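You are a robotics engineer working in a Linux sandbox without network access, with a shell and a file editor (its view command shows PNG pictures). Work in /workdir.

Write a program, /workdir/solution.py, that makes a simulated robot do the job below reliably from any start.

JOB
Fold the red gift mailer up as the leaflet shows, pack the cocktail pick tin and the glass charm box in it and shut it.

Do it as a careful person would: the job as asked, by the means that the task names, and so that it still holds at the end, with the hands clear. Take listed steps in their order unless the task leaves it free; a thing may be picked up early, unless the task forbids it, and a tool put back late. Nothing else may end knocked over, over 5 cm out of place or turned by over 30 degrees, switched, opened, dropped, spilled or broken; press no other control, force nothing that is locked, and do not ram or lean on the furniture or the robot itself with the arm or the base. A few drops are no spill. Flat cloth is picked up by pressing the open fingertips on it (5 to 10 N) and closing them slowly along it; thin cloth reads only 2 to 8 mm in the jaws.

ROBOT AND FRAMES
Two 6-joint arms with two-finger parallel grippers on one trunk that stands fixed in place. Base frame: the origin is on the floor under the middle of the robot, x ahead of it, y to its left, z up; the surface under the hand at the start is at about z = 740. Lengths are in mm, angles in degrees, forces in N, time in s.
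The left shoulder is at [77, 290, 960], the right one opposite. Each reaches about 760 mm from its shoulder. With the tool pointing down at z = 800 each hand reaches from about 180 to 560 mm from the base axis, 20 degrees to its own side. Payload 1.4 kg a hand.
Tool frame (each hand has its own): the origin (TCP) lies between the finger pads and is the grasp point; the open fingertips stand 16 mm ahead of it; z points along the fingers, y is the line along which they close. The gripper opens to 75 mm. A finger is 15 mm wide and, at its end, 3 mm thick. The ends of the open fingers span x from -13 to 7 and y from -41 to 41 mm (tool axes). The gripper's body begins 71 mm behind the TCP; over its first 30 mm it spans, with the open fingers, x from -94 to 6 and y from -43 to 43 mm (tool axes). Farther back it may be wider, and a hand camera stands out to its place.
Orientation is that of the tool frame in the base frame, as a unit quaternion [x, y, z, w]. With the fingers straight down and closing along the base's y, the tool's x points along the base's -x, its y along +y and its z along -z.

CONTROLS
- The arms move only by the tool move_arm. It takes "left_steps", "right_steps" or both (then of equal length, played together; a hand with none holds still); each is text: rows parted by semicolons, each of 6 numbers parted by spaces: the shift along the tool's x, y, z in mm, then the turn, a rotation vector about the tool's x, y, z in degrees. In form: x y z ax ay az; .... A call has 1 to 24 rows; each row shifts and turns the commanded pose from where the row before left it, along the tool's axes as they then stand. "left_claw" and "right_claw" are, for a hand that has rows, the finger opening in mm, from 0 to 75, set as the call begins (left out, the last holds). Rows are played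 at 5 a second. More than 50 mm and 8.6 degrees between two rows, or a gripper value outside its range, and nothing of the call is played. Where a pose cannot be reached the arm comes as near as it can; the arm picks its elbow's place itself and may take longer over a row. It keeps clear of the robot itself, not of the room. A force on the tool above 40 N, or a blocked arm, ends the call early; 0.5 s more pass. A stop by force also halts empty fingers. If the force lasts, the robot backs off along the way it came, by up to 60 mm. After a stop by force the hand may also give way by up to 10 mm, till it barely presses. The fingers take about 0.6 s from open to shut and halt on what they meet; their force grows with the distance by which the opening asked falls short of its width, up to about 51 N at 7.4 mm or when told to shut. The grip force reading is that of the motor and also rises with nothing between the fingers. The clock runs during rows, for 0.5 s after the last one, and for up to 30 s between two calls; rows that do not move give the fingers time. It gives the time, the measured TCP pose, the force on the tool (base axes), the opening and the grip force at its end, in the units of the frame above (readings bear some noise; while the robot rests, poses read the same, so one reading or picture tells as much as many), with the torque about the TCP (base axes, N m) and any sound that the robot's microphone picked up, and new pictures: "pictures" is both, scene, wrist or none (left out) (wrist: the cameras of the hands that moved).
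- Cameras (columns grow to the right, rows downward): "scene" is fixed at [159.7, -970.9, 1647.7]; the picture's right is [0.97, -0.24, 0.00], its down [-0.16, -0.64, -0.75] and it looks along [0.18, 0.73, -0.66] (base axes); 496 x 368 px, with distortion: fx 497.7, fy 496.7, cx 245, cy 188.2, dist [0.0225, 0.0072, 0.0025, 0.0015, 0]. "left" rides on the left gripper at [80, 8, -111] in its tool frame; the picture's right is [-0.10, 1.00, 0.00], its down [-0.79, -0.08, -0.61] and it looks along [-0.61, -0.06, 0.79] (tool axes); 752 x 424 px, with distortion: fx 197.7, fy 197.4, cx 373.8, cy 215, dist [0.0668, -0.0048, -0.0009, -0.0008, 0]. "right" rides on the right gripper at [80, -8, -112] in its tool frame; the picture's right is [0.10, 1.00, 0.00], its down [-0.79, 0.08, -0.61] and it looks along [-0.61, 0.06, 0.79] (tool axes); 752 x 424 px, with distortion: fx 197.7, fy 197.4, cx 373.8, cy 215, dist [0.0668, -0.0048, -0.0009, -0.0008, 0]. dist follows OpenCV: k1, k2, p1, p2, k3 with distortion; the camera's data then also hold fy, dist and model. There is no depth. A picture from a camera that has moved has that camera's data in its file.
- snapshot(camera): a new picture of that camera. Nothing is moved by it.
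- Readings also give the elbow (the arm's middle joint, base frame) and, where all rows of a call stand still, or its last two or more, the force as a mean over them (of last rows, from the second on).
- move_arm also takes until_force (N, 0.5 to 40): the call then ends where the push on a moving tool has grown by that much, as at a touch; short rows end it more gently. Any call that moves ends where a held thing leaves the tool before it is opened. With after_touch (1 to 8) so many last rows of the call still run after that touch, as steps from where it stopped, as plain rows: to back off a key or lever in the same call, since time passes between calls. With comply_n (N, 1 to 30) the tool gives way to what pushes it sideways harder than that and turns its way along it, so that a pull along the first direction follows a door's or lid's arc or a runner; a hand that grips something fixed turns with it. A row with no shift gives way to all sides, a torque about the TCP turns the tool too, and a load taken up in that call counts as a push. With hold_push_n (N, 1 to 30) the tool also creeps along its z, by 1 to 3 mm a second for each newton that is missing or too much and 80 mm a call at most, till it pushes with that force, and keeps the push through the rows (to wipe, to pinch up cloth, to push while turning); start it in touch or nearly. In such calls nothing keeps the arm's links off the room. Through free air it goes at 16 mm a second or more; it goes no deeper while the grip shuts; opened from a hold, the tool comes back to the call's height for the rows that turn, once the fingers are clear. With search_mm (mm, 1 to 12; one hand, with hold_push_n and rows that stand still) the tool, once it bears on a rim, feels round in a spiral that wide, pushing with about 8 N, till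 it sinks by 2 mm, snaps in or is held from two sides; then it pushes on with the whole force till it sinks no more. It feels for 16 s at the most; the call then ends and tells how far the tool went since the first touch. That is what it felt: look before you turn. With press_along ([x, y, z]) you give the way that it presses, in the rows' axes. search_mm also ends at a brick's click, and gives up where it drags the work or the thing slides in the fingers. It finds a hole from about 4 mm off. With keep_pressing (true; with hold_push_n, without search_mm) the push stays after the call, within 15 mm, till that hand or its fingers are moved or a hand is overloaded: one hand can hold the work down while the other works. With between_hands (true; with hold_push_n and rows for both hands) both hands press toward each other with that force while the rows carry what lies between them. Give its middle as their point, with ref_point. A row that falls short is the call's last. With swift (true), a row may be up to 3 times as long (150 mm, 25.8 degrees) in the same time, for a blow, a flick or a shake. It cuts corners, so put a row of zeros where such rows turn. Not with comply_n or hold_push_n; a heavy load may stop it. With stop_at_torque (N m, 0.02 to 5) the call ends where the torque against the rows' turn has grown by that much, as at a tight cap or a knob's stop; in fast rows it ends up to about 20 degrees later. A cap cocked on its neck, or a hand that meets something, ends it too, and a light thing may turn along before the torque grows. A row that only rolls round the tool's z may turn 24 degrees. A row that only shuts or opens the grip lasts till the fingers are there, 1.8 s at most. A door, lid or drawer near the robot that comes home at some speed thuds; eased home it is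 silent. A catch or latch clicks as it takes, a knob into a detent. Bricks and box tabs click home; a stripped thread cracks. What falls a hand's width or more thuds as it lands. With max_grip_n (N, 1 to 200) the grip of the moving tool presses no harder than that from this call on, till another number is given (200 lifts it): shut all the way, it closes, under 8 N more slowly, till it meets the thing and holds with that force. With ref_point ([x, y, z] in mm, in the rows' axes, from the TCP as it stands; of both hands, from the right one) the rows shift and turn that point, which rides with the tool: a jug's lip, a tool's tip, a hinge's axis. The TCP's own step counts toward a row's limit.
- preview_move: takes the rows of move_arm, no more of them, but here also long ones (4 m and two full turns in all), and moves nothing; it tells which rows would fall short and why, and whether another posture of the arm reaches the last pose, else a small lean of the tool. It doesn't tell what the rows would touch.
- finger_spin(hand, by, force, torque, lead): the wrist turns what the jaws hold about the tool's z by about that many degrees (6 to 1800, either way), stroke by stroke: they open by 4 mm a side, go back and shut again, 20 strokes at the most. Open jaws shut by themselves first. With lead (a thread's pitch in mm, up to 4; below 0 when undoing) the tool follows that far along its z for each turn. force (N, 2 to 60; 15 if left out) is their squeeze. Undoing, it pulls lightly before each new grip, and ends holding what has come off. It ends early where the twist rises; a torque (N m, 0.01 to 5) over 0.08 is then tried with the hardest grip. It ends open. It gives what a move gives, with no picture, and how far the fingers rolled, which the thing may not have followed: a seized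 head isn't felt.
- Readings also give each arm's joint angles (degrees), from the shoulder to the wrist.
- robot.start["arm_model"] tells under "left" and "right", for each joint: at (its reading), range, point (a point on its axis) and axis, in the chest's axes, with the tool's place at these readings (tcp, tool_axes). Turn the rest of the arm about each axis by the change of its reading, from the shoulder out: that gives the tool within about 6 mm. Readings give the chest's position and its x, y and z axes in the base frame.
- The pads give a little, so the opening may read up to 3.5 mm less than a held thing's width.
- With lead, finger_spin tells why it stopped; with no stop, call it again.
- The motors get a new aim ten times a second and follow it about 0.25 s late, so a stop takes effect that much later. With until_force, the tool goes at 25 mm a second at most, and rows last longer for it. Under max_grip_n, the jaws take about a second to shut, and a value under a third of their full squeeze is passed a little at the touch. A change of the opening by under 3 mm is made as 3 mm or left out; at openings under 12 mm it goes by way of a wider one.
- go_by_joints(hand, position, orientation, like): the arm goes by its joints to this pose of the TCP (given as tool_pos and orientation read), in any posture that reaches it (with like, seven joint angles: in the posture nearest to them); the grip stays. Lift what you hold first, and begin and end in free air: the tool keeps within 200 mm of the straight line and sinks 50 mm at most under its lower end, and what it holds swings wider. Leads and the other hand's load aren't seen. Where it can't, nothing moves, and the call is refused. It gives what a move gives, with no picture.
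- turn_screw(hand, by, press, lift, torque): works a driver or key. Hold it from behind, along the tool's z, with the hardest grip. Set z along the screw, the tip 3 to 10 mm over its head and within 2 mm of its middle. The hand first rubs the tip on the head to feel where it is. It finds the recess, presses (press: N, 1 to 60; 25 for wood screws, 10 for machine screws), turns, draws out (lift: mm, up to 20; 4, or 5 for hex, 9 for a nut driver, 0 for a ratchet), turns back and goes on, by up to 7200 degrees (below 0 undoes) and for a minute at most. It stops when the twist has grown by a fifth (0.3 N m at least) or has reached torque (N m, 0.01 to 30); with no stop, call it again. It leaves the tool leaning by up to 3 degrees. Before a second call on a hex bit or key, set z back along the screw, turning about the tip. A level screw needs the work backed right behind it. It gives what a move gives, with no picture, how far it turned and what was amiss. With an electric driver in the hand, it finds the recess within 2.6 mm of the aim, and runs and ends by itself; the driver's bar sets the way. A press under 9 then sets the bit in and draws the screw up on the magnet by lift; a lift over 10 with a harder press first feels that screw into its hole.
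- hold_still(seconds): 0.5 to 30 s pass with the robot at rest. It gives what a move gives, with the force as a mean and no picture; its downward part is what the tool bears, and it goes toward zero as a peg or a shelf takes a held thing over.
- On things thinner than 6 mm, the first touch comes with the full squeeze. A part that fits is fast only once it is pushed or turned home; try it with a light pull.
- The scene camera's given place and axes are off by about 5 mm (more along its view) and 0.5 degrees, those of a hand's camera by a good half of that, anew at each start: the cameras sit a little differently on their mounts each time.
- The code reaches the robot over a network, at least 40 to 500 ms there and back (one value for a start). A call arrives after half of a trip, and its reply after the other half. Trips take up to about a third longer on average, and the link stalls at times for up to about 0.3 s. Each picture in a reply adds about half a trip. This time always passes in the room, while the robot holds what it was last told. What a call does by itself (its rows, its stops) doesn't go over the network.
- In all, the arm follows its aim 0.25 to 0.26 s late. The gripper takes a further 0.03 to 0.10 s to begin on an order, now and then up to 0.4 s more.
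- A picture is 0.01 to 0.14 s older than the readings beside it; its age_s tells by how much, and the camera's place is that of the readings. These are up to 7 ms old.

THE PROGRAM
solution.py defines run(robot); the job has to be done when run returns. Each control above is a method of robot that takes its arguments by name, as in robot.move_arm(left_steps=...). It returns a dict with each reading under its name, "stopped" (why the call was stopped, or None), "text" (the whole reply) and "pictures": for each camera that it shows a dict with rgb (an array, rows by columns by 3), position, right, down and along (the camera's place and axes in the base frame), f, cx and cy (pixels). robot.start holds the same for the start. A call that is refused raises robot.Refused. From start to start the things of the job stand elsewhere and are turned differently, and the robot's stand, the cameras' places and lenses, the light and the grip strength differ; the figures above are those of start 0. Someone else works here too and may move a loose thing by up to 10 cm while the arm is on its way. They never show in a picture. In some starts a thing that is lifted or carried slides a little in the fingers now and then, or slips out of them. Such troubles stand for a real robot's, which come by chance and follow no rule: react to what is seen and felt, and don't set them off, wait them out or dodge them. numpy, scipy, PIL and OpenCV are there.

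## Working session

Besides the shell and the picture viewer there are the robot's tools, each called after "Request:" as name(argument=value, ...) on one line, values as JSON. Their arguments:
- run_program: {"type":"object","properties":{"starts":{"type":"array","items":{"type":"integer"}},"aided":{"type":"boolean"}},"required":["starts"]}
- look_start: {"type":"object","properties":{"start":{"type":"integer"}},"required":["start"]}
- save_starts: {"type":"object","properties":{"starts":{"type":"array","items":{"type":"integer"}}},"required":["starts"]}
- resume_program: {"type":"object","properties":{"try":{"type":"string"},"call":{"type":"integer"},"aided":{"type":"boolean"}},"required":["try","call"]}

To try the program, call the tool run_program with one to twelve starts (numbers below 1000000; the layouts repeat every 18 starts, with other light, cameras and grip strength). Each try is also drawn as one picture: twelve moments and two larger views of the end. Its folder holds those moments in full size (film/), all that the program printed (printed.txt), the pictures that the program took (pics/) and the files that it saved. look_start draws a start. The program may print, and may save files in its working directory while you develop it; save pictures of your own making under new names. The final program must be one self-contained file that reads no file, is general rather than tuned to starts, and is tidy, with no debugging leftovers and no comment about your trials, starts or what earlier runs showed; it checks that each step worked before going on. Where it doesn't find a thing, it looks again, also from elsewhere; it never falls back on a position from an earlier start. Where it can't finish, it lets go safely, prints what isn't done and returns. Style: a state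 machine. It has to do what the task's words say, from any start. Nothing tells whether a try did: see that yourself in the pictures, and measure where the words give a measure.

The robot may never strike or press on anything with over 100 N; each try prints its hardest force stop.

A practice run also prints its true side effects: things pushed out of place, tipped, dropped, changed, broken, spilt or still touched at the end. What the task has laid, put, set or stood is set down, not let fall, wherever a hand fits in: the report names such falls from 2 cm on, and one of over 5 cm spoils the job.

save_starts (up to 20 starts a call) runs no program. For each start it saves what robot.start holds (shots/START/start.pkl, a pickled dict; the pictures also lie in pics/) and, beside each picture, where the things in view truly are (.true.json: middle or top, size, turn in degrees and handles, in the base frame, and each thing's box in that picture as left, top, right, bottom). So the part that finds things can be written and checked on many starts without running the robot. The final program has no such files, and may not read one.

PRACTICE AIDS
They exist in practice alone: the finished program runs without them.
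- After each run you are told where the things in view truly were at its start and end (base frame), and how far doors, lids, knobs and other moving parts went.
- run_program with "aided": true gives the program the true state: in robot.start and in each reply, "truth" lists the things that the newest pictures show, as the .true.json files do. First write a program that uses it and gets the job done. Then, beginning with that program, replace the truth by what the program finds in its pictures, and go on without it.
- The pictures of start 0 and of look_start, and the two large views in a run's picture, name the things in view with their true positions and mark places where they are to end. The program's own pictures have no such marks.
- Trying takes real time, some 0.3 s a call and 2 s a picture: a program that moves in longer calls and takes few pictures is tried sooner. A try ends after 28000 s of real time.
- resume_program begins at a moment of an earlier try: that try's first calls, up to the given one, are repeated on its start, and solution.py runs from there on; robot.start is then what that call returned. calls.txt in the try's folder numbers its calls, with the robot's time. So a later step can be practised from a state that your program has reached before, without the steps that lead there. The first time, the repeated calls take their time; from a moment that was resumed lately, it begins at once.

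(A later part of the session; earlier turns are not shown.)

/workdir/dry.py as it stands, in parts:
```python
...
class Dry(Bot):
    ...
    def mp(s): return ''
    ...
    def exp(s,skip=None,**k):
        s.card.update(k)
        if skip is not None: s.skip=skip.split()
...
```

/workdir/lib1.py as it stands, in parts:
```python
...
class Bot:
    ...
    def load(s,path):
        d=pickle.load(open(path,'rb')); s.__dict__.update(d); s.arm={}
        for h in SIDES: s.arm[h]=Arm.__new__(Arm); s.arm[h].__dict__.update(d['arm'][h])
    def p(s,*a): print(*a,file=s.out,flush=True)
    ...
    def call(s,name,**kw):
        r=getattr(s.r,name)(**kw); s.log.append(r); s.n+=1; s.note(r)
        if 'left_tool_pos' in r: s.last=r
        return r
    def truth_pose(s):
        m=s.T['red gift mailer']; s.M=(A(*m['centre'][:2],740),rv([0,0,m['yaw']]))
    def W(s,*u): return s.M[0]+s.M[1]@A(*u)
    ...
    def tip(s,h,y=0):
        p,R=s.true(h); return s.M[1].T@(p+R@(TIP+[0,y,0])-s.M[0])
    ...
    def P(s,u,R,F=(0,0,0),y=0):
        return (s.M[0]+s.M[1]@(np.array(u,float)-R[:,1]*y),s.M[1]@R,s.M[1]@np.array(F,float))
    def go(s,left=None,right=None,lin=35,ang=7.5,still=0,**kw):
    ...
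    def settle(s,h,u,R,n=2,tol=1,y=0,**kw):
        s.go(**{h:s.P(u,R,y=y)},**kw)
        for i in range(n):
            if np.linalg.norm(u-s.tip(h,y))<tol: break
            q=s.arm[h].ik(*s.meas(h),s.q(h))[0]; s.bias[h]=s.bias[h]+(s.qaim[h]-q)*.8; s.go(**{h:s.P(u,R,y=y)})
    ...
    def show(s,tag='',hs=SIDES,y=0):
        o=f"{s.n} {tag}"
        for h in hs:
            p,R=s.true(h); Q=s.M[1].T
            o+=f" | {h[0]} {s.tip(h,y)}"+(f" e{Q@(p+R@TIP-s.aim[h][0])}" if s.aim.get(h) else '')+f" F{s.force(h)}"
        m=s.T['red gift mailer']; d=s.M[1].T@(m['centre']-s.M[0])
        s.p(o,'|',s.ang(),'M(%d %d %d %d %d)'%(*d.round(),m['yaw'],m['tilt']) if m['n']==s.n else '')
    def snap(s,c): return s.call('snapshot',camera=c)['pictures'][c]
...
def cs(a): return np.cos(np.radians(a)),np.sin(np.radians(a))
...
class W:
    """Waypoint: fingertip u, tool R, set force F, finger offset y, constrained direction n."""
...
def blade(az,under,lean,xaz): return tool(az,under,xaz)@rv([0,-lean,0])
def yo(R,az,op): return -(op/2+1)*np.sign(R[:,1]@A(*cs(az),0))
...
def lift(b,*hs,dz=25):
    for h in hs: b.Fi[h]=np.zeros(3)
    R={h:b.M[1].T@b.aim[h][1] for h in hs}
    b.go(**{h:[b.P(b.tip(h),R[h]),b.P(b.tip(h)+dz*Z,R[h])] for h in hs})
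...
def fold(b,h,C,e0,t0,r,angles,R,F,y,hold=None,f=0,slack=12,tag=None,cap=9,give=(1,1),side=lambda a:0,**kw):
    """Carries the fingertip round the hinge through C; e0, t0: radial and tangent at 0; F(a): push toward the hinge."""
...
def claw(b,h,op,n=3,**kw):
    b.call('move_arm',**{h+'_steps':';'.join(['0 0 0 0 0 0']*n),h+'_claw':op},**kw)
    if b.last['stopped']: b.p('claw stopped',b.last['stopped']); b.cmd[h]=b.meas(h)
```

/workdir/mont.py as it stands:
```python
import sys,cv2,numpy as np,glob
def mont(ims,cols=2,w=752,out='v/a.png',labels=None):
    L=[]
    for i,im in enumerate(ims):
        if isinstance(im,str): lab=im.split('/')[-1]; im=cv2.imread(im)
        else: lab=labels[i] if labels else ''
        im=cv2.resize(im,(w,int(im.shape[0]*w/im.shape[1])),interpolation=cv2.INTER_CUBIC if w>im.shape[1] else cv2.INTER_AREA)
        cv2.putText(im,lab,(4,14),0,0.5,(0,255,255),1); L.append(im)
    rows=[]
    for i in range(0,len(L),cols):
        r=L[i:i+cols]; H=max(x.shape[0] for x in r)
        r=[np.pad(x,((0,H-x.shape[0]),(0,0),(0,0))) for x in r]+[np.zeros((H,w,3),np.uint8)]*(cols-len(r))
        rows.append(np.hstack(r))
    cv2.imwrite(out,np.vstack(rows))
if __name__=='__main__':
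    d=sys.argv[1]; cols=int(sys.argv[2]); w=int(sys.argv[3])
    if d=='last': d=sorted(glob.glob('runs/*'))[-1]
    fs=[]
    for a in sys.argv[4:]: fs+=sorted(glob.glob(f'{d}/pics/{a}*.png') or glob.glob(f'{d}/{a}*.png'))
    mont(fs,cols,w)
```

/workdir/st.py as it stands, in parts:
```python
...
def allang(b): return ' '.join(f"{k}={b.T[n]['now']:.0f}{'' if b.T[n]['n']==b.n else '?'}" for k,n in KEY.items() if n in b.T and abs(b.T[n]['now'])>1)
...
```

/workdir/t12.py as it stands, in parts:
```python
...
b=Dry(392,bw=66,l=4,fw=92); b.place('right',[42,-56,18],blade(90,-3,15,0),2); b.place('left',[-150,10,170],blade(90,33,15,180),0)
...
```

```bash
cd /workdir; cat st.py; echo ------; cat e23.py; echo ------; cat e24.py; echo ------; cat e25.py; echo -----; cat model.py; echo ----; cat plan.py; echo ----; cat dry.py; echo ----; cat t12.py; cat o.sh
```

```text
KEY={'fw':'front wall','bw':'back wall','l':'lid','tf':'tuck flap'}
for _k,_s in (('l','left'),('r','right')):
    for _a,_b in (('fe','front ear'),('be','back ear'),('ow','outer wall'),('wt','wall top'),('iw','inner wall'),('lw','lid wing')): KEY[_k+_a]=_s+' '+_b
def angs(b): return {k:b.T[n]['now'] for k,n in KEY.items() if n in b.T}
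def allang(b): return ' '.join(f"{k}={b.T[n]['now']:.0f}{'' if b.T[n]['n']==b.n else '?'}" for k,n in KEY.items() if n in b.T and abs(b.T[n]['now'])>1)
def backwall2(b):
    h,g='right','left'; R=tool2(-45,0,-20); y=0; RH=blade(0,0,35,180); bw=now(b,'back wall')
    pt=lambda u,r,a,c=(62,-18):A(u,c[0]+r*cs(a)[0],c[1]+r*cs(a)[1])
    p0=pt(96,156,bw+3)
    b.go(left=b.P([-198,10,30],RH),right=[b.P([190,60,90],R),b.P(p0+[75,10,5],R),b.P(p0+[0,14,-6],R)],left_claw=50,right_claw=0)
    H=press(b,g,(-198,10),RH,N=20,op=50,z=6)
    f=fold(b,h,A(94,62,-18),(0,1,0),Z,156,np.arange(90,bw+9,-13)[::-1],R,lambda a:np.interp(a,[50,80],[2,0]),y,(g,H),f=.5,give=(.5,0))
    f=fold(b,h,A(94,60,0),(0,1,0),Z,136,(102,114,125),R,0,y,(g,H),f=f,give=(.5,0))
    for u,r in ((80,120),(65,100),(55,80)): f=fold(b,h,A(u,60,2),(0,1,0),Z,r,(125,),R,1,y,(g,H),f=f*1.15,give=(0,0))
    f=fold(b,h,A(55,58,4),(0,1,0),Z,76,(132,139),R,0,y,(g,H),f=f,tag='bw',give=(.5,0),cap=3)
    b.go(right=b.P(A(55,3,56),R,A(0,-.64,-.77)*6),lin=5); b.call('hold_still',seconds=25); b.p('held',b.tip(h),allang(b))
    b.go(right=[b.P(A(55,14,66),R),b.P(A(70,45,85),R),b.P(A(80,85,85),R),b.P(A(170,85,130),R)],lin=20); lift(b,g); b.p('rest %.1f'%bwang(b),allang(b))
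------
def go23(b):
    b.go(left=b.P([-170,-20,60],blade(0,0,22,180)),right=b.P([170,-20,110],blade(0,0,22,0)),pictures='scene')
    drag(b,392,0,-90)
    RL=blade(90,33,15,180); h='right'; op=60; u=42; R=blade(90,30,15,0)
    b.go(left=[b.P([-120,-20,130],RL),b.P([-40,40,165],RL)],right=[b.P([130,-100,100],R),b.P([u,-125,130],R)],left_claw=0,right_claw=op,pictures='both')
    b.dump('s0'); b.p('calls',b.n,allang(b))
    for v,z in ((62,163),(80,156),(100,146),(122,132)):
        b.exp(bw=90-np.degrees(np.arctan2(v-56,z)))
        b.go(left=b.P([-40,v,z],RL),lin=6); b.show('rock',['left'])
    b.snap('right'); b.snap('scene'); b.show('rock',['left'])
@guard
def run(b):
    b.load('/workdir/runs/033_start10/s0.pkl'); b.snap('scene')
    backwall2(b); go23(b)
------
def go24(b):
    RL=blade(90,33,15,180); h='right'; u=42; R=blade(90,30,15,0); a=A(0,.5,-.866); n=A(0,.866,.5)
    b.exp(bw=50,skip='l tf fw')
    b.go(left=[b.P([-40,v,z],RL) for v,z in ((62,163),(100,146),(122,130),(143,104))],lin=7); b.show('rock',['left'])
    be=b.T['red gift mailer']['tilt']; c,s=cs(be); T=A(u,56.5-(113+36)*c,(113+36)*s+1)+20*a
    b.go(right=b.P(T-55*a,R)); b.settle(h,T,R,n=1,lin=12); b.show('straddle',[h])
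    claw(b,h,26); b.show('near',[h])
    b.exp(bw=80); b.go(left=[b.P([-45,100,150],RL),b.P([-70,55,170],RL),b.P([-150,10,170],RL)],lin=12); b.show('let',[h])
    claw(b,h,0,max_grip_n=30,n=6); b.show('pinch',[h]); b.p(b.last['right_opening'],b.last['right_finger_force']); b.snap('right')
    for un,F in ((20,3),(8,6),(-3,9)):
        R=blade(90,un,15,0); d=A(0,*cs(un-90)); z={20:14,8:4,-3:0}[un]
        b.go(right=b.P(A(u,-56.5,z)-20*d,R,-F*Z),lin=5,ang=4); b.show('down',[h])
    b.snap('right'); b.snap('scene')
@guard
def run(b):
    b.load('/workdir/runs/043_start10/s0.pkl'); b.snap('scene'); go24(b)
------
def go25(b,uh=(-32,26),u=38,lh=28,lr=27,uH=2):
    h='right'; RH=blade(90,uH,lh,180); op=44
    b.exp(skip='base'); p=b.tip(h)
    for un,F in ((15,5),(32,2)):
        R=blade(90,un,15,0); d=A(0,*cs(un-90)); b.exp(fw=90-un,skip='fw base')
        b.go(right=b.P(A(p[0],-56.5,0)-18*d,R,-F*Z),lin=5,ang=4); b.show('back',[h])
    claw(b,h,op,max_grip_n=200); b.show('open',[h]); b.exp(fw=50)
    y=yo(R,90,op); R=blade(90,28,lr,0); C=A(u,-56.5,2); b.truth_pose()
    b.go(right=b.P(C+50*A(0,*cs(150)),R,y=y),lin=6,ang=5); b.show('tilt',[h],y); b.exp(skip='base')
    b.go(left=[b.P([-110,20,110],RH),b.P([*uh,40],RH)],left_claw=36)
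    H=press(b,'left',uh,RH,N=25,z=4,op=36); b.show('hold',['left'])
    f=3
    for a in (55,75,90,105,120,132):
        H.F=A(0,-.3*f*cs(a)[1],-25)
        b.exp(fw=a); f=fold(b,h,C,(0,-1,0),Z,50,(a,),R,1.5,y,('left',H),f=f,tag='fw',give=(.5,0),cap=9)
    b.exp(fw=143)
    for F in (9,11):
        b.go(right=b.P(C+50*A(0,*cs(42)),R,A(0,.6,-.8)*F,y),lin=5); b.p('press',b.tip(h,y),allang(b),b.mp())
        b.call('hold_still',seconds=12); b.p('held',b.tip(h,y),allang(b),b.mp())
    b.exp(fw=80)
    b.go(right=[b.P(C+52*A(0,*cs(a)),R,y=y) for a in (55,80,105,118)],lin=10); b.p('rest',allang(b),b.mp())
    b.go(right=b.P([u+30,-110,100],R,y=y)); lift(b,'left'); b.go(left=b.P([-100,10,100],RH),pictures='both'); b.p('rest',allang(b),b.mp())
@guard
def run(b):
    b.load('/workdir/runs/045_start10/s1.pkl'); b.snap('scene'); b.truth_pose(); go25(b); b.p('calls',b.n)
-----
# panels: name -> (parent, hinge point, hinge axis, outline) in the flat blank's frame
def _panels():
    P={'base':(None,None,None,[(-93.3,-56.5),(93.3,-56.5),(93.3,56.5),(-93.3,56.5)]),
       'fw':('base',(0,-56.5),(-1,0),[(-90,-56.5),(-90,-119.5),(-10,-119.5),(-8.7,-114.5),(-5,-110.8),(0,-109.5),(5,-110.8),(8.7,-114.5),(10,-119.5),(90,-119.5),(90,-56.5)]),
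       'bw':('base',(0,56.5),(1,0),[(-90,56.5),(90,56.5),(90,119.5),(-90,119.5)]),
       'l':('bw',(0,119.5),(1,0),[(-82.3,119.5),(82.3,119.5),(82.3,229),(-82.3,229)]),
       'tf':('l',(0,229),(1,0),[(-77,229),(77,229),(77,262),(74,273),(66,280),(55,283),(-55,283),(-66,280),(-74,273),(-77,262)])}
    ear=[(90,59),(141,59),(141,101),(116,115),(90,117)]
    for k,s in (('l',-1),('r',1)):
        m=lambda pts,t=1: [(s*u,t*v) for u,v in pts][::s*t]
        P[k+'fe']=('fw',(s*90,0),(0,-s),m(ear,-1)); P[k+'be']=('bw',(s*90,0),(0,-s),m(ear))
        P[k+'ow']=('base',(s*93.3,0),(0,-s),m([(93.3,-56.5),(156.3,-56.5),(156.3,56.5),(93.3,56.5)]))
        P[k+'wt']=(k+'ow',(s*156.3,0),(0,-s),m([(156.3,-53),(163.1,-53),(163.1,53),(156.3,53)]))
        P[k+'iw']=(k+'wt',(s*163.1,0),(0,-s),m([(163.1,-52.5),(223,-50),(223,50),(163.1,52.5)]))
        P[k+'lw']=('l',(s*82.3,0),(0,-s),m([(82.3,119.5),(100,125.5),(118,141),(134.5,166),(134.5,201),(82.3,219)]))
    return P
PANELS=_panels()
def placed(ang):
    T={}
    for k,(par,p,ax,_) in PANELS.items():
        if par is None: T[k]=(np.eye(3),np.zeros(3)); continue
        R,t=T[par]; Q=rv(A(*ax,0)*ang.get(k,0)); c=A(*p,1.25); T[k]=(R@Q,t+R@(c-Q@c))
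    return T
def outline(T,k,z=1.25):
    R,t=T[k]; o=np.array(PANELS[k][3],float); return np.c_[o,np.full(len(o),z)]@R.T+t
----
exec(open('lib1.py').read()); exec(open('model.py').read())
_st=pickle.load(open('shots/10/start.pkl','rb')); ARM={h:Arm(_st['arm_model'][h],A(0,0,960)) for h in SIDES}
CX=np.load('colx.npy')
def seg(a,b,n): a,b=np.array(a,float),np.array(b,float); return [a+(b-a)*t for t in np.linspace(0,1,n)]
def parts(x):
    F=seg([x[0],1.5,14,2.5],[x[1],x[2],-58,4],7)+seg([-6,1.5,14,2.5],[x[3],x[4],-30,4],4)+seg([x[3],x[4],-30,4],[x[5],x[2],x[6],5],5)[1:]+seg([x[1],x[2],-58,4],[x[5],x[2],x[6],5],5)[1:-1]
    T=[]
    for yy in (-x[7],0,x[7]): T+=seg([x[8],yy,x[9],x[10]],[x[11],yy,x[9],x[10]],4)
    T+=seg([-44,0,-110,x[12]],[-44,0,-150,x[12]],3)+seg([10,0,x[13],x[14]],[60,0,x[15],x[14]],3)
    for yy in (-x[16],x[16]): T+=[[x[17],yy+8,x[18],x[19]],[x[20],yy+8,x[21],x[19]]]
    return np.array(F),np.array(T)
FC,TC=parts(CX)
# visual shape, for clearance to the card and the table
FV=np.array(seg([3,1.5,13,2],[3,23,-58,3],9)+seg([-5,1.5,13,2],[-40,13,-28,3],6)+seg([-40,13,-28,3],[-90,23,-56,3],6)[1:]+seg([3,23,-58,3],[-90,23,-58,3],6)[1:-1]+seg([3,2,0,2],[3,2,-58,2],7)+seg([-15,2,0,2],[-42,2,-30,2],4)[1:]+seg([-42,2,-30,2],[-90,2,-58,2],5)[1:])
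TV=np.array([p for yy in (-35,0,35) for p in seg([-86,yy,-80,9],[-2,yy,-80,9],5)]+seg([-44,0,-110,31],[-44,0,-150,31],3)+seg([10,0,-105,9],[60,0,-122,9],4)+[[x,y+8,z,11] for y in(-11,11) for x,z in ((72,-120),(90,-108),(85,-134),(100,-124))])
class Hand:
    def __init__(s,h,u,R,op=0,y=0,F=(0,0,0),X=385,yaw=-90,Y=0):
        Q=rv([0,0,yaw]); o=A(X,Y,740); a=ARM[h]; Rw=Q@R; tip=o+Q@(np.array(u,float)-R[:,1]*y); s.h=h
        q,s.e=a.ik(tip-Rw@TIP,Rw,a.at); t,Rr,P,Ax=a.fk(q,True); qc=q+np.degrees(np.cross(Ax,tip-P)@(Q@np.array(F,float))/1000/KP)-a.sag(q)
        s.q=qc; s.jm=a.margin(qc).min() if s.e<.5 else -50; s.j=a.margin(qc).argmin()+1; sg=1 if h=='left' else -1
        def sph(q,Fp,Tp):
            p,R,P,Ax=a.fk(q,True); L=CX[22:30]; loc=np.vstack([Tp[:,:3]*[1,sg,1]]+[(Fp[:,:3]+[0,op/2,0])*[1,k,1] for k in (1,-1)])
            w=p+R@A(-44,0,-166.4); d=unit(P[4]-w); ex=[w,w+d*L[5],(w+d*L[5]+P[3])/2,P[3]]+[P[3]+(P[2]-P[3])*t for t in (.15,.3,.5)]
            return np.vstack([loc@R.T+p,ex]),np.r_[Tp[:,3],Fp[:,3],Fp[:,3],L[0],L[1],L[2],L[4]+2,L[3],L[3],L[3]]
        s.c,s.r=sph(qc,FC,TC); c,s.rv=sph(q,FV,TV); s.cv=(c-o)@Q; s.u=np.array(u,float)
        dx=s.c[:,0]-CX[30]; dz=np.maximum(CX[31]-s.c[:,2],s.c[:,2]-875)
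        s.plate=(np.hypot(np.maximum(dx,0),np.maximum(dz,0))+np.minimum(np.maximum(dx,dz),0)-s.r).min()
        far=np.linalg.norm(s.cv-s.u,axis=1)>30; s.table=(s.cv[:,2]-s.rv)[far].min()
    def card(s,ang,skip=14):
        T=placed(ang); far=np.linalg.norm(s.cv-s.u,axis=1)>skip; c,r=s.cv[far],s.rv[far]; out={}
        for k,(R,t) in T.items():
            l=(c-t)@R; o=np.array(PANELS[k][3],float); a=o; e=np.roll(o,-1,0)-o; w=l[:,None,:2]-a
            tt=np.clip((w*e).sum(2)/(e*e).sum(1),0,1); d=np.linalg.norm(w-tt[...,None]*e,axis=2).min(1)
            cr=((w[...,1]>0)!=(w[...,1]-e[:,1]>0))&(w[...,0]<e[:,0]*w[...,1]/np.where(e[:,1]==0,1e-9,e[:,1])); d[cr.sum(1)%2==1]=0
            out[k]=(np.hypot(d,l[:,2]-1.25)-1.25-r).min()
        return out
    def txt(s,ang=None,n=3):
        o=f'{s.h[0]} J{s.j}:{s.jm:.0f} plate {s.plate:.0f} tab {s.table:.0f}'
        if ang is not None: o+=' '+' '.join(f'{k}:{v:.0f}' for k,v in sorted(s.card(ang).items(),key=lambda x:x[1])[:n])
        return o
def apart(a,b): return (np.linalg.norm(a.c[:,None]-b.c[None],axis=2)-a.r[:,None]-b.r).min()
def both(a,b,ang=None): print(f'apart {apart(a,b):.0f} |',a.txt(ang),'|',b.txt(ang))
def tool2(tu,tv,xaz):
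    """Fingers aim tu degrees toward +u and tv toward +v."""
    z=unit([np.tan(np.radians(tu)),np.tan(np.radians(tv)),-1]); return tool(np.degrees(np.arctan2(z[1],z[0])),np.degrees(np.arccos(-z[2])),xaz)
def blade(az,under,lean,xaz): return tool(az,under,xaz)@rv([0,-lean,0])
def yo(R,az,op): return -(op/2+1)*np.sign(R[:,1]@A(*cs(az),0))
def lead(h,u,R,F,X=385):
    a=Hand(h,u,R,0,0,F,X=X); b=Hand(h,u,R,0,0,(0,0,0),X=X); dq=(a.q-b.q)*(1+FLEX*KP*np.pi/180)
    p,Q=ARM[h].fk(b.q+dq); p0,Q0=ARM[h].fk(b.q); return '%.0f/%.0f'%(np.linalg.norm(p-p0),np.linalg.norm(lg(Q.T@Q0)))
----
"""Dry run of stage code: perfect tracking, prints clearances per call."""
import sys
exec(open('plan.py').read())
LAB=['B']*18+['C']*12+['F']*(2*len(FV))+['W']*7
class Dry(Bot):
    def __init__(s,X=392,Y=0,yaw=-90,**card):
        s.M=(A(X,Y,740),rv([0,0,yaw])); s.card=dict(card); s.arm=ARM; s.n=0; s.op={h:0 for h in SIDES}; s.cur={}; s.Fi={h:np.zeros(3) for h in SIDES}; s.skip=(); s.T={}; s.aim={}; s.lim=12; s.last={'text':'','stopped':None}
        for h in SIDES: s.aim[h]=(PARK[h][0],DOWN,np.zeros(3))
    def place(s,h,u,R,op=0): s.aim[h]=s.P(u,R); s.op[h]=op
    def p(s,*a): pass
    def show(s,*a,**k): pass
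    def snap(s,c): pass
    def dump(s,n): pass
    def mp(s): return ''
    def ang(s): return ''
    def truth_pose(s): pass
    def call(s,*a,**k): return s.last
    def true(s,h,r=None): p,R,_=s.aim[h]; return p-R@TIP,R
    def q(s,h,r=None): p,R=s.true(h); return ARM[h].ik(p,R,ARM[h].at)[0]
    def force(s,h): return np.zeros(3)
    def exp(s,skip=None,**k):
        s.card.update(k)
        if skip is not None: s.skip=skip.split()
    def settle(s,h,u,R,n=2,tol=1,y=0,**kw): s.go(**{h:s.P(u,R,y=y)},**kw)
    def hand(s,h,p,R,F):
        o,Q=s.M; return Hand(h,Q.T@(p-o),Q.T@R,s.op[h],0,Q.T@F,X=o[0],Y=o[1],yaw=yaw_of(s))
    def go(s,left=None,right=None,lin=35,ang=7.5,**kw):
        tr={}
        for h,w in (('left',left),('right',right)):
            s.op[h]=kw.get(h+'_claw',s.op[h]); tr[h]=[s.aim[h]]
            for x in ([] if w is None else w if isinstance(w,list) else [w]):
                p,R,F=tr[h][-1]; p1,R1=x[:2]; F1=x[2] if len(x)>2 else np.zeros(3); r=lg(R.T@R1)
                k=max(1,int(np.ceil(max(np.linalg.norm(p1-p)/lin,np.linalg.norm(r)/ang,np.linalg.norm(F1-F)/2.5)-.05)))
                tr[h]+=[(p+(p1-p)*i/k,R@rv(r*i/k),F+(F1-F)*i/k) for i in range(1,k+1)]
            s.aim[h]=tr[h][-1]
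        bad={}; n=max(map(len,tr.values())); s.n+=1; H={}
        def put(k,v,lim,i):
            if v<lim and v<bad.get(k,(99,))[0]: bad[k]=(v,i)
        for i in range(n):
            for h in SIDES:
                if i<len(tr[h]):
                    H[h]=x=s.hand(h,*tr[h][i])
                    if len(tr[h])==1: continue
                    put(h[0]+'J%d'%x.j,x.jm,14,i); put(h[0]+':plate',x.plate,22,i); put(h[0]+':table',x.table,6,i)
                    cv,r=x.cv,x.rv
                    for part in 'FBCW':
                        m=np.array([l==part for l in LAB]); x.cv,x.rv=cv[m],r[m]
                        for k,v in x.card(s.card,skip=20).items():
                            if not (k in s.skip and part=='F'): put(f'{h[0]}{part}:{k}',v,s.lim if part!='F' else 3,i)
                    x.cv,x.rv=cv,r
            put('apart',apart(H['left'],H['right']),20,i)
        f=sys._getframe(1); w=[]
        while f and len(w)<3:
            if f.f_code.co_name not in ('<module>','settle','tr','track'): w.append(f'{f.f_code.co_name}:{f.f_lineno}')
            f=f.f_back
        if bad: print(s.n,'<'.join(w),' '.join(f'{k}={v:.0f}@{i}/{n-1}' for k,(v,i) in bad.items()))
        return s.last
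exec(compile(open('st.py').read(),'st','exec'))
def now(b,k): return b.card.get({v:x for x,v in KEY.items()}[k],0)
def allang(b): return ''
def bwang(b): return b.card['bw']
def claw(b,h,op,n=3,**kw): b.op[h]=op
----
exec(open('dry.py').read()); exec(compile(open('e25.py').read(),'e','exec'))
b=Dry(392,bw=66,l=4,fw=92); b.place('right',[42,-56,18],blade(90,-3,15,0),2); b.place('left',[-150,10,170],blade(90,33,15,180),0)
go25(b)
d=$(ls -d runs/* | sort | tail -1); echo $d; cut -c1-${1:-250} $d/out.txt
```

```bash
cd /workdir; ls start0/pics v runs | head -100; cat lastpics.py; cat runs/048_start10/out.txt; ls runs/048_start10 runs/048_start10/pics
```

```text
runs:
002_start3
003_start10
003_start13
003_start2
004_start10
005_start10
006_start10
007_start10
008_start10
009_start10
010_start10
011_start10
012_start10
013_start10
014_start10
015_start10
016_start10
017_start10
018_start10
019_start10
020_start10
021_start10
022_start10
023_start10
024_start10
025_start10
026_start10
027_start10
028_start10
029_start10
030_start10
031_start10
032_start10
033_start10
034_start10
035_start10
036_start10
037_start10
038_start10
039_start10
040_start10
041_start10
042_start10
043_start10
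044_start10
045_start10
046_start10
047_start10
048_start10

start0/pics:
000_left.json
000_left.png
000_right.json
000_right.png
000_scene.json
000_scene.png

v:
a.png
s0.png
scenes0.png
scenes1.png
import sys,glob
from mont import mont
d=sorted(glob.glob('runs/*'))[-1]; f=sorted(glob.glob(f'{d}/pics/*.png'))[-int(sys.argv[1]):]
mont(f,int(sys.argv[2]) if len(sys.argv)>2 else 2,int(sys.argv[3]) if len(sys.argv)>3 else 640)
114 back | r [ 41.7 -62.6  18.4] e[-1.5 -1.5  1. ] F[ 0.6  0.1 -2.6] | bw=66 fw=75 lbe=-1 lfe=0 llw=4 rbe=-1 row=0 M(0 0 1 -90 0)
115 back | r [ 41.6 -67.4  17. ] e[-1.6 -1.3  1.7] F[-0.1  0.9 -1.6] | bw=66 fw=58 lbe=-1 lfe=0 llw=4 rbe=-1 row=0 M(0 0 1 -90 0)
116 open | r [ 41.8 -64.7  18.9] e[-1.4  1.4  3.6] F[-0.3  0.5 -2. ] | bw=66 fw=45 lbe=-1 lfe=0 llw=4 rbe=-1 row=0 M(0 0 1 -90 0)
117 tilt | r [ 36.4 -97.3  30.8] e[-1.5  2.4  3.9] F[-0.8  0.7 -0.6] | bw=66 fw=45 lbe=-1 lfe=0 llw=4 rbe=-1 row=0 M(0 0 1 -90 0)
121 hold | l [-38.1  17.5   6.6] e[-1.5 -0.   0.8] F[ -0.8  -0.8 -23.4] | bw=66 fw=45 lbe=-1 lfe=0 llw=4 l=3 row=0 M(0 0 1 -90 0)
122 fw 55: 65 r-0.8 x-1.1 f2.2 bw=66 fw=68 lbe=-1 lfe=0 llw=4 l=3 row=0 M(0 0 1 y0 t0)
123 fw 75: 72 r-0.2 x-1.8 f2.8 bw=66 fw=75 lbe=-1 lfe=0 llw=4 l=3 rbe=-1 row=0 M(0 0 1 y0 t0)
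124 fw 90: 85 r-3.3 x-1.8 f4.5 bw=66 fw=90 lbe=-1 lfe=0 llw=4 l=3 rbe=-1 row=0 M(0 0 1 y0 t0)
125 fw 105: 103 r-5.3 x-1.9 f5.6 bw=66 fw=110 lbe=-1 lfe=0 llw=4 l=3 rbe=-1 row=0 M(0 0 1 y0 t0)
126 fw 120: 113 r-6.0 x-1.5 f9.0 bw=66 fw=119 lbe=-1 lfe=0 llw=4 l=3 rbe=-1 row=0 M(0 0 1 y0 t0)
127 fw 132: 124 r-3.3 x-0.1 f9.0 bw=66 fw=123 lbe=-1 lfe=0 llw=4 l=3 rbe=-1 M(-3 3 1 y4 t0)
press [ 37.9 -29.7  40.9] fw=124 bw=66 l=3 llw=5 rlw=1? M(-3 4 1 y4 t0)
held [ 37.5 -28.9  40.7] fw=124 bw=66 l=3 llw=4 rlw=1? M(-4 4 1 y4 t0)
press [ 37.6 -28.8  40.8] fw=124 bw=66 l=3 llw=4 rlw=1? M(-4 4 1 y4 t0)
held [ 37.4 -28.1  40.6] fw=125 bw=66 l=3 llw=4 rlw=1? M(-4 5 1 y5 t0)
rest fw=74 bw=66 l=3 llw=4 rlw=1? M(-4 5 1 y5 t0)
rest fw=74 bw=67 l=3 llw=4 rlw=1? M(-5 2 1 y5 t0)
calls 135
runs/048_start10:
calls.txt
film
film.png
log.pkl
out.txt
pics
printed.txt
s1.pkl
solution.py

runs/048_start10/pics:
148_scene.json
148_scene.png
173_left.json
173_left.png
173_scene.json
173_scene.png
```

View /workdir/start0/pics/000_scene.png

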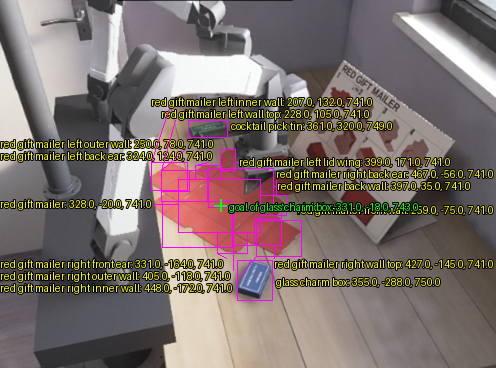

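```bash
cd /workdir; python3 lastpics.py 2 2 700; cat mont.py crop.py; cat runs/048_start10/printed.txt | head -30
```

```text
import sys,cv2,numpy as np,glob
def mont(ims,cols=2,w=752,out='v/a.png',labels=None):
    L=[]
    for i,im in enumerate(ims):
        if isinstance(im,str): lab=im.split('/')[-1]; im=cv2.imread(im)
        else: lab=labels[i] if labels else ''
        im=cv2.resize(im,(w,int(im.shape[0]*w/im.shape[1])),interpolation=cv2.INTER_CUBIC if w>im.shape[1] else cv2.INTER_AREA)
        cv2.putText(im,lab,(4,14),0,0.5,(0,255,255),1); L.append(im)
    rows=[]
    for i in range(0,len(L),cols):
        r=L[i:i+cols]; H=max(x.shape[0] for x in r)
        r=[np.pad(x,((0,H-x.shape[0]),(0,0),(0,0))) for x in r]+[np.zeros((H,w,3),np.uint8)]*(cols-len(r))
        rows.append(np.hstack(r))
    cv2.imwrite(out,np.vstack(rows))
if __name__=='__main__':
    d=sys.argv[1]; cols=int(sys.argv[2]); w=int(sys.argv[3])
    if d=='last': d=sorted(glob.glob('runs/*'))[-1]
    fs=[]
    for a in sys.argv[4:]: fs+=sorted(glob.glob(f'{d}/pics/{a}*.png') or glob.glob(f'{d}/{a}*.png'))
    mont(fs,cols,w)
import sys,glob,cv2
from mont import mont
d=sorted(glob.glob('runs/*'))[-1]; x0,y0,x1,y1=map(int,sys.argv[2].split(','))
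f=sorted(glob.glob(f'{d}/pics/*{sys.argv[1]}*.png'))[-int(sys.argv[3]):]
mont([cv2.convertScaleAbs(cv2.imread(a)[y0:y1,x0:x1],alpha=1.5) for a in f],int(sys.argv[4]),int(sys.argv[5]),labels=[a.split('/')[-1] for a in f])
```

View /workdir/runs/048_start10/film.png

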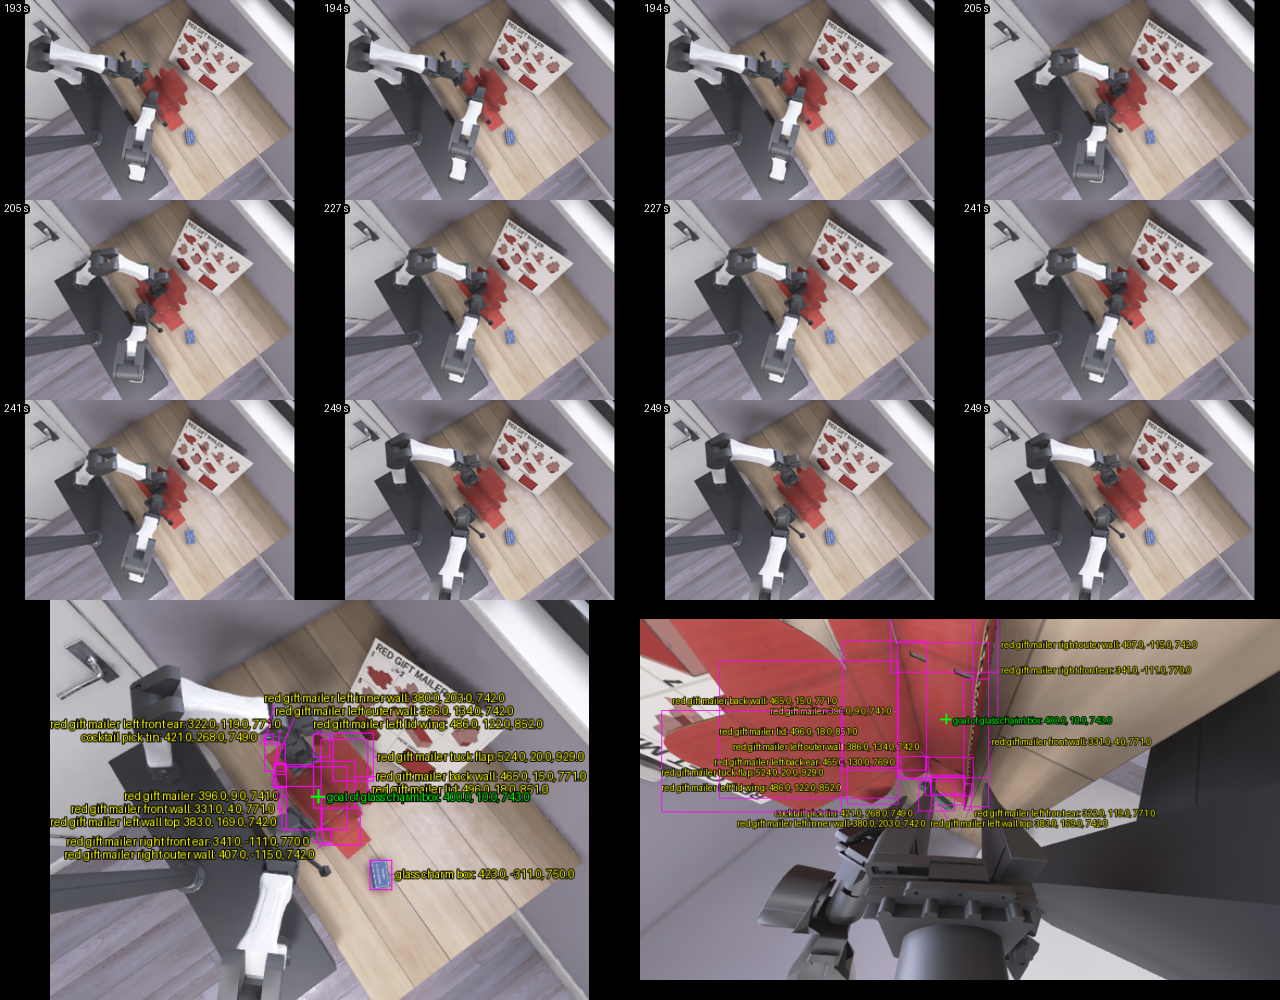

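```bash
cd /workdir; for r in 043 044 045; do echo == $r; cut -c1-220 runs/${r}_start10/out.txt; done; python3 - <<'E'
import json
d=json.load(open('shots/10/pics/'+sorted(__import__('os').listdir('shots/10/pics'))[-1]))
print(type(d)); 
for t in (d if isinstance(d,list) else d.get('things',[]))[:40]: print({k:v for k,v in t.items() if k!='box'})
E
```

```text
== 043
85 bw 132: 129 r-2.7 x-0.2 f1.7 bw=130 llw=4 l=6 rlw=1 M(0 -1 2 y0 t0)
86 bw 139: 134 r-5.2 x-0.7 f3.0 bw=135 lbe=-1 llw=4 l=6 rbe=-1 rlw=1 M(0 -1 2 y0 t0)
held [56.7 -4.9 53.7] bw=143 l=8 lbe=-15 llw=5 rbe=-15 rlw=1
rest 84.9 bw=143? l=5 llw=5 rlw=2
dragged [392.   0. 740.] -90.0
calls 98 bw=81 l=4 llw=5 rlw=1
99 rock | l [-41.5  61.3 161.3] e[-1.5 -0.7 -1.7] F[ 0.4  1.  -1.8] | bw=81 lbe=-1 lfe=0 llw=4 l=4 rbe=-1 rlw=1 tf=0 M(0 0 2 -90 0)
100 rock | l [-40.3  80.6 154.2] e[-0.3  0.6 -1.8] F[ 0.8  1.9 -2. ] | bw=76 lbe=-1 lfe=0 llw=4 l=4 rbe=-1 rlw=1 tf=0 M(0 0 1 -90 0)
101 rock | l [-41.9  97.7 142.6] e[-1.9 -2.3 -3.4] F[ 0.7  1.5 -1.7] | bw=71 lbe=-1 lfe=0 llw=4 l=4 rbe=-1 rlw=1 tf=0 M(0 0 3 -90 1)
102 rock | l [-41.5 121.  129.3] e[-1.5 -1.  -2.7] F[ 0.7  1.7 -1.9] | bw=70 lbe=-1 lfe=0 llw=4 l=4 rbe=-1 rlw=1 tf=0 M(0 1 13 -90 11)
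104 rock | l [-41.5 121.  129.3] e[-1.5 -1.  -2.7] F[ 0.7  1.7 -1.9] | bw=70 lbe=-1 lfe=0 llw=4 l=4 rbe=-1 rlw=1 tf=0 M(0 1 13 -90 11)
== 044
100 rock | l [-41.7 143.1 101.5] e[-1.7  0.1 -2.5] F[ 0.7  1.3 -1.8] | bw=70 lbe=-1 lfe=0 llw=4 l=4 rlw=1 tf=0 M(1 6 26 -90 25)
103 straddle | r [ 45.5 -70.5  43.8] e[ 3.5 -2.  -2.9] F[-0.9  2.7 -4.4] | bw=70 lbe=-1 lfe=0 llw=4 l=4 rlw=1 tf=0 M(1 6 26 -90 25)
   >> ['stopped in row 2 (right hand): the held thing left the tool; the commanded pose is now the measured one']
HALT
== 045
100 rock | l [-41.7 143.1 101.5] e[-1.7  0.1 -2.5] F[ 0.7  1.3 -1.8] | bw=70 lbe=-1 lfe=0 llw=4 l=4 rlw=1 tf=0 M(1 6 26 -90 25)
103 straddle | r [ 45.5 -70.5  43.8] e[ 3.5 -2.  -2.9] F[-0.9  2.7 -4.4] | bw=70 lbe=-1 lfe=0 llw=4 l=4 rlw=1 tf=0 M(1 6 26 -90 25)
claw stopped stopped in row 2 (right hand): the held thing left the tool; the commanded pose is now the measured one
104 near | r [ 42.1 -66.8  46.6] e[ 0.1  1.8 -0. ] F[ 0.4 -0.4  0.2] | bw=66 fw=11 lbe=-1 lfe=0 llw=4 l=3 rlw=1 tf=0 M(-1 7 22 -91 21)
105 let | r [ 42.  -66.5  46.8] e[0.  2.  0.2] F[ 0.3 -0.3 -0.3] | bw=66 fw=11 lfe=0 llw=4 rbe=-1 M(-1 7 22 -91 21)
106 pinch | r [ 40.6 -63.1  49.4] e[-1.4  5.4  2.7] F[ 0.3 -0.7 -1.1] | bw=66 fw=40 lfe=0 llw=4 rbe=-1 row=0 M(-2 2 18 -91 17)
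2.3 31.3
108 down | r [ 38.7 -59.3  34. ] e[-3.3  4.1  1.2] F[ 0.2 -0.2 -5.3] | bw=66 fw=59 lbe=-1 lfe=0 llw=4 rbe=-1 row=0 M(-4 4 10 -90 8)
109 down | r [ 38.8 -58.2  19.2] e[-3.2  1.1 -4.6] F[ 1.3 -1.1 -3.3] | bw=66 fw=80 lbe=-1 lfe=0 llw=4 rbe=-1 row=0 M(-4 3 2 -90 1)
110 down | r [ 39.3 -55.5  17.4] e[-2.7 -0.1 -2.6] F[ 0.9 -0.4 -7.4] | bw=66 fw=92 lbe=-1 lfe=0 llw=4 l=3 rbe=-1 row=0 M(-4 2 1 -90 0)
<class 'dict'>
{'name': 'red gift mailer', 'centre': [364.0, 6.0, 741.0], 'size': [186.0, 113.0, 3.0], 'yaw': -83.0, 'tilt': 0, 'foot_top_z': [740.0, 743.0]}
{'name': 'cocktail pick tin', 'centre': [413.0, 258.0, 749.0], 'size': [115.0, 42.0, 18.0], 'yaw': -40.0, 'tilt': 0, 'foot_top_z': [740.0, 758.0]}
{'name': 'red gift mailer inside', 'top': [368.0, 6.0, 743.0], 'size': [142.0, 86.0], 'yaw': -83.0}
{'name': 'glass charm box', 'centre': [423.0, -311.0, 750.0], 'size': [85.0, 52.0, 20.0], 'yaw': -116.0, 'tilt': 0, 'foot_top_z': [740.0, 760.0]}
{'name': 'red gift mailer left wall top', 'centre': [344.0, 165.0, 741.0], 'moves': 'turns', 'axis': [0.99, 0.13, 0.0], 'pivot': [345.0, 161.0, 741.0], 'now': 0.0, 'shut_open': [90.0, 0.0]}
{'name': 'red gift mailer left inner wall', 'centre': [340.0, 199.0, 741.0], 'handles': [[337.0, 222.0, 741.0]], 'moves': 'turns', 'axis': [0.99, 0.13, 0.0], 'pivot': [344.0, 168.0, 741.0], 'now': 0.0, 'shut_open': [90.0, 0.0]}
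{'name': 'red gift mailer right front ear', 'centre': [293.0, -119.0, 741.0], 'handles': [[299.0, -138.0, 741.0]], 'moves': 'turns', 'axis': [-0.99, -0.13, 0.0], 'pivot': [288.0, -94.0, 741.0], 'now': -0.0, 'shut_open': [90.0, 0.0]}
{'name': 'red gift mailer left outer wall', 'centre': [349.0, 130.0, 741.0], 'moves': 'turns', 'axis': [0.99, 0.13, 0.0], 'pivot': [353.0, 99.0, 741.0], 'now': -0.0, 'shut_open': [90.0, 0.0]}
{'name': 'red gift mailer right outer wall', 'centre': [380.0, -118.0, 741.0], 'moves': 'turns', 'axis': [-0.99, -0.13, 0.0], 'pivot': [376.0, -87.0, 741.0], 'now': -0.0, 'shut_open': [90.0, 0.0]}
{'name': 'red gift mailer right wall top', 'centre': [384.0, -153.0, 741.0], 'moves': 'turns', 'axis': [-0.99, -0.13, 0.0], 'pivot': [384.0, -149.0, 741.0], 'now': 0.0, 'shut_open': [90.0, 0.0]}
{'name': 'red gift mailer right inner wall', 'centre': [389.0, -187.0, 741.0], 'handles': [[392.0, -210.0, 741.0]], 'moves': 'turns', 'axis': [-0.99, -0.13, 0.0], 'pivot': [385.0, -156.0, 741.0], 'now': 0.0, 'shut_open': [90.0, 0.0]}
{'name': 'red gift mailer left back ear', 'centre': [436.0, 131.0, 741.0], 'handles': [[430.0, 150.0, 741.0]], 'moves': 'turns', 'axis': [0.99, 0.13, 0.0], 'pivot': [441.0, 106.0, 741.0], 'now': 0.0, 'shut_open': [90.0, 0.0]}
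{'name': 'red gift mailer left front ear', 'centre': [264.0, 109.0, 741.0], 'handles': [[265.0, 129.0, 741.0]], 'moves': 'turns', 'axis': [0.99, 0.13, 0.0], 'pivot': [265.0, 84.0, 741.0], 'now': -0.0, 'shut_open': [90.0, 0.0]}
{'name': 'red gift mailer front wall', 'centre': [277.0, -5.0, 741.0], 'moves': 'turns', 'axis': [-0.13, 0.99, 0.0], 'pivot': [308.0, -1.0, 741.0], 'now': 0.0, 'shut_open': [90.0, 0.0]}
{'name': 'red gift mailer right back ear', 'centre': [465.0, -97.0, 741.0], 'handles': [[463.0, -117.0, 741.0]], 'moves': 'turns', 'axis': [-0.99, -0.13, 0.0], 'pivot': [464.0, -72.0, 741.0], 'now': 0.0, 'shut_open': [90.0, 0.0]}
{'name': 'red gift mailer left lid wing', 'centre': [525.0, 132.0, 741.0], 'handles': [[533.0, 156.0, 741.0]], 'moves': 'turns', 'axis': [0.99, 0.13, 0.0], 'pivot': [525.0, 109.0, 741.0], 'now': 0.0, 'shut_open': [90.0, 0.0]}
```

```bash
cd /workdir; cat >> lib1.py <<'E'
def press(b,h,uv,R,N=18,op=0,z=2.5):
    b.settle(h,A(*uv,z+9),R,n=1,tol=2,**{h+'_claw':op})
    b.go(**{h:b.P([*uv,z],R,[0,0,-3])},lin=6)
    u=b.tip(h); b.go(**{h:b.P(u,R,[0,0,-N])}); b.Fi[h]=np.zeros(3)
    return W(b.tip(h),R,[0,0,-N],n=[0,0,1])
E
cat > e26.py <<'E'
def go26(b,uh=(-30,32),u=36,lh=28,lr=27,uH=4):
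    h='right'; RH=blade(90,uH,lh,180); op=44
    b.exp(skip='base'); p=b.tip(h)
    for un,F in ((15,5),(32,2)):
        R=blade(90,un,15,0); d=A(0,*cs(un-90)); b.exp(fw=90-un,skip='fw base')
        b.go(right=b.P(A(p[0],-56.5,0)-18*d,R,-F*Z),lin=5,ang=4)
    claw(b,h,op,max_grip_n=200); b.exp(fw=50)
    y=yo(R,90,op); R=blade(90,28,lr,0); C=A(u,-56.5,2); b.truth_pose()
    b.go(right=b.P(C+50*A(0,*cs(150)),R,y=y),lin=6,ang=5); b.exp(skip='base')
    b.go(left=[b.P([-110,20,110],RH),b.P([*uh,40],RH)],left_claw=0)
    H=press(b,'left',uh,RH,N=22,z=3); b.show('hold',['left'])
    f=2
    for a in (60,80,100,115,128,138):
        H.F=A(0,-.3*f*cs(a)[1],-22)
        b.exp(fw=a); f=fold(b,h,C,(0,-1,0),Z,50,(a,),R,1.5,y,('left',H),f=f,tag='fw',give=(.5,0),cap=8)
    b.exp(fw=143)
    for F in (9,):
        b.go(right=b.P(C+50*A(0,*cs(40)),R,A(0,.6,-.8)*F,y),lin=5); b.p('press',b.tip(h,y),allang(b),b.mp())
        for i in range(3): b.call('hold_still',seconds=8); b.p('held',b.tip(h,y),allang(b),b.mp())
    b.exp(fw=80)
    b.go(right=[b.P(C+52*A(0,*cs(a)),R,y=y) for a in (55,80,105,118)],lin=10); b.p('rest',allang(b),b.mp())
    b.go(right=b.P([u+30,-110,100],R,y=y)); lift(b,'left'); b.go(left=b.P([-100,10,100],RH),pictures='both'); b.p('rest',allang(b),b.mp())
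@guard
def run(b):
    b.load('/workdir/runs/045_start10/s1.pkl'); b.snap('scene'); b.truth_pose(); go26(b); b.p('calls',b.n)
E
sed -i 's/25/26/g' t12.py; python3 t12.py; cat lib1.py st.py e26.py > solution.py
```

```text
8 fold:309<go26:15 rF:fw=-3@3/3
9 fold:309<go26:15 rF:fw=-2@2/2
10 fold:309<go26:15 rF:fw=-2@2/2
11 fold:309<go26:15 rF:fw=-2@2/2
12 fold:309<go26:15 rF:fw=-1@1/1
13 fold:309<go26:15 rF:fw=-1@1/1
14 go26:18 rF:fw=1@3/3
15 go26:21 rF:fw=-2@9/12
```

Request:
resume_program(try="runs/045_start10", call=110, aided=true)

```text
start 10: the program ran to its end; ended at 249 s after 24 calls; force stops 0; side effects: none; picture: runs/049_start10/film.png
truly, at the start (base frame, mm): red gift mailer middle [364.0, 6.0, 741.0], turned -83.0 degrees; cocktail pick tin middle [413.0, 258.0, 749.0], turned -40.0 degrees; red gift mailer inside top [368.0, 6.0, 743.0], turned -83.0 degrees; glass charm box middle [423.0, -311.0, 750.0], turned -116.0 degrees; red gift mailer left wall top middle [344.0, 165.0, 741.0], turned to 0.0 degrees (shut 90.0, open 0.0); red gift mailer left inner wall middle [340.0, 199.0, 741.0], turned to 0.0 degrees (shut 90.0, open 0.0); red gift mailer right front ear middle [293.0, -119.0, 741.0], turned to -0.0 degrees (shut 90.0, open 0.0); red gift mailer left outer wall middle [349.0, 130.0, 741.0], turned to -0.0 degrees (shut 90.0, open 0.0); red gift mailer right outer wall middle [380.0, -118.0, 741.0], turned to -0.0 degrees (shut 90.0, open 0.0); red gift mailer right wall top middle [384.0, -153.0, 741.0], turned to 0.0 degrees (shut 90.0, open 0.0); red gift mailer right inner wall middle [389.0, -187.0, 741.0], turned to 0.0 degrees (shut 90.0, open 0.0); red gift mailer left back ear middle [436.0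, 131.0, 741.0], turned to 0.0 degrees (shut 90.0, open 0.0); red gift mailer left front ear middle [264.0, 109.0, 741.0], turned to -0.0 degrees (shut 90.0, open 0.0); red gift mailer front wall middle [277.0, -5.0, 741.0], turned to 0.0 degrees (shut 90.0, open 0.0); red gift mailer right back ear middle [465.0, -97.0, 741.0], turned to 0.0 degrees (shut 90.0, open 0.0); red gift mailer left lid wing middle [525.0, 132.0, 741.0], turned to 0.0 degrees (shut 90.0, open 0.0)
truly, at the end (base frame, mm): red gift mailer middle [395.0, 4.0, 741.0], turned -90.0 degrees; cocktail pick tin middle [421.0, 268.0, 749.0], turned -29.0 degrees; red gift mailer inside top [399.0, 4.0, 743.0], turned -90.0 degrees; glass charm box middle [423.0, -311.0, 750.0], turned -116.0 degrees; red gift mailer left lid wing middle [494.0, 110.0, 852.0], turned to 4.5 degrees (shut 90.0, open 0.0); red gift mailer right front ear middle [334.0, -111.0, 771.0], turned to -1.0 degrees (shut 90.0, open 0.0); red gift mailer left back ear middle [464.0, 119.0, 769.0], turned to -0.9 degrees (shut 90.0, open 0.0); red gift mailer left front ear middle [334.0, 119.0, 771.0], turned to -1.0 degrees (shut 90.0, open 0.0); red gift mailer left outer wall middle [395.0, 129.0, 742.0], turned to 0.0 degrees (shut 90.0, open 0.0); red gift mailer front wall middle [335.0, 4.0, 773.0], turned to 83.5 degrees (shut 90.0, open 0.0); red gift mailer left wall top middle [395.0, 164.0, 742.0], turned to 0.2 degrees (shut 90.0, open 0.0); red gift mailer lid middle [496.0, 4.0, 851.0], turned to 3.4 degrees (shut 90.0, open 0.0); red gift mailer left inner wall middle [395.0, 198.0, 742.0], turned to 0.1 degrees (shut 90.0, open 0.0); red gift mailer back wall middle [464.0, 4.0, 770.0], turned to 66.2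 degrees (shut 90.0, open 0.0); red gift mailer right outer wall middle [395.0, -121.0, 742.0], turned to 0.1 degrees (shut 90.0, open 0.0); red gift mailer tuck flap middle [525.0, 4.0, 928.0], turned to -0.8 degrees (shut 90.0, open 0.0)
truly, parts that move: red gift mailer left wall top turns from 90 (shut) to 0 (open) degrees: 0 at the start, 0 to 0.2 on the way, 0.2 at the end; red gift mailer left inner wall turns from 90 (shut) to 0 (open) degrees: 0 at the start, 0 to 0.1 on the way, 0.1 at the end; red gift mailer right front ear turns from 90 (shut) to 0 (open) degrees: -0 at the start, -10.9 to -0 on the way, -1 at the end; red gift mailer left outer wall turns from 90 (shut) to 0 (open) degrees: -0 at the start, -0 to 0.1 on the way, 0 at the end; red gift mailer right outer wall turns from 90 (shut) to 0 (open) degrees: -0 at the start, -0 to 0.6 on the way, 0.1 at the end; red gift mailer right wall top turns from 90 (shut) to 0 (open) degrees: 0 at the start, 0 to 0.3 on the way, 0.2 at the end; red gift mailer right inner wall turns from 90 (shut) to 0 (open) degrees: 0 at the start, 0 to 0 on the way, 0 at the end; red gift mailer left back ear turns from 90 (shut) to 0 (open) degrees: 0 at the start, -1 to 0 on the way, -0.9 at the end
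```

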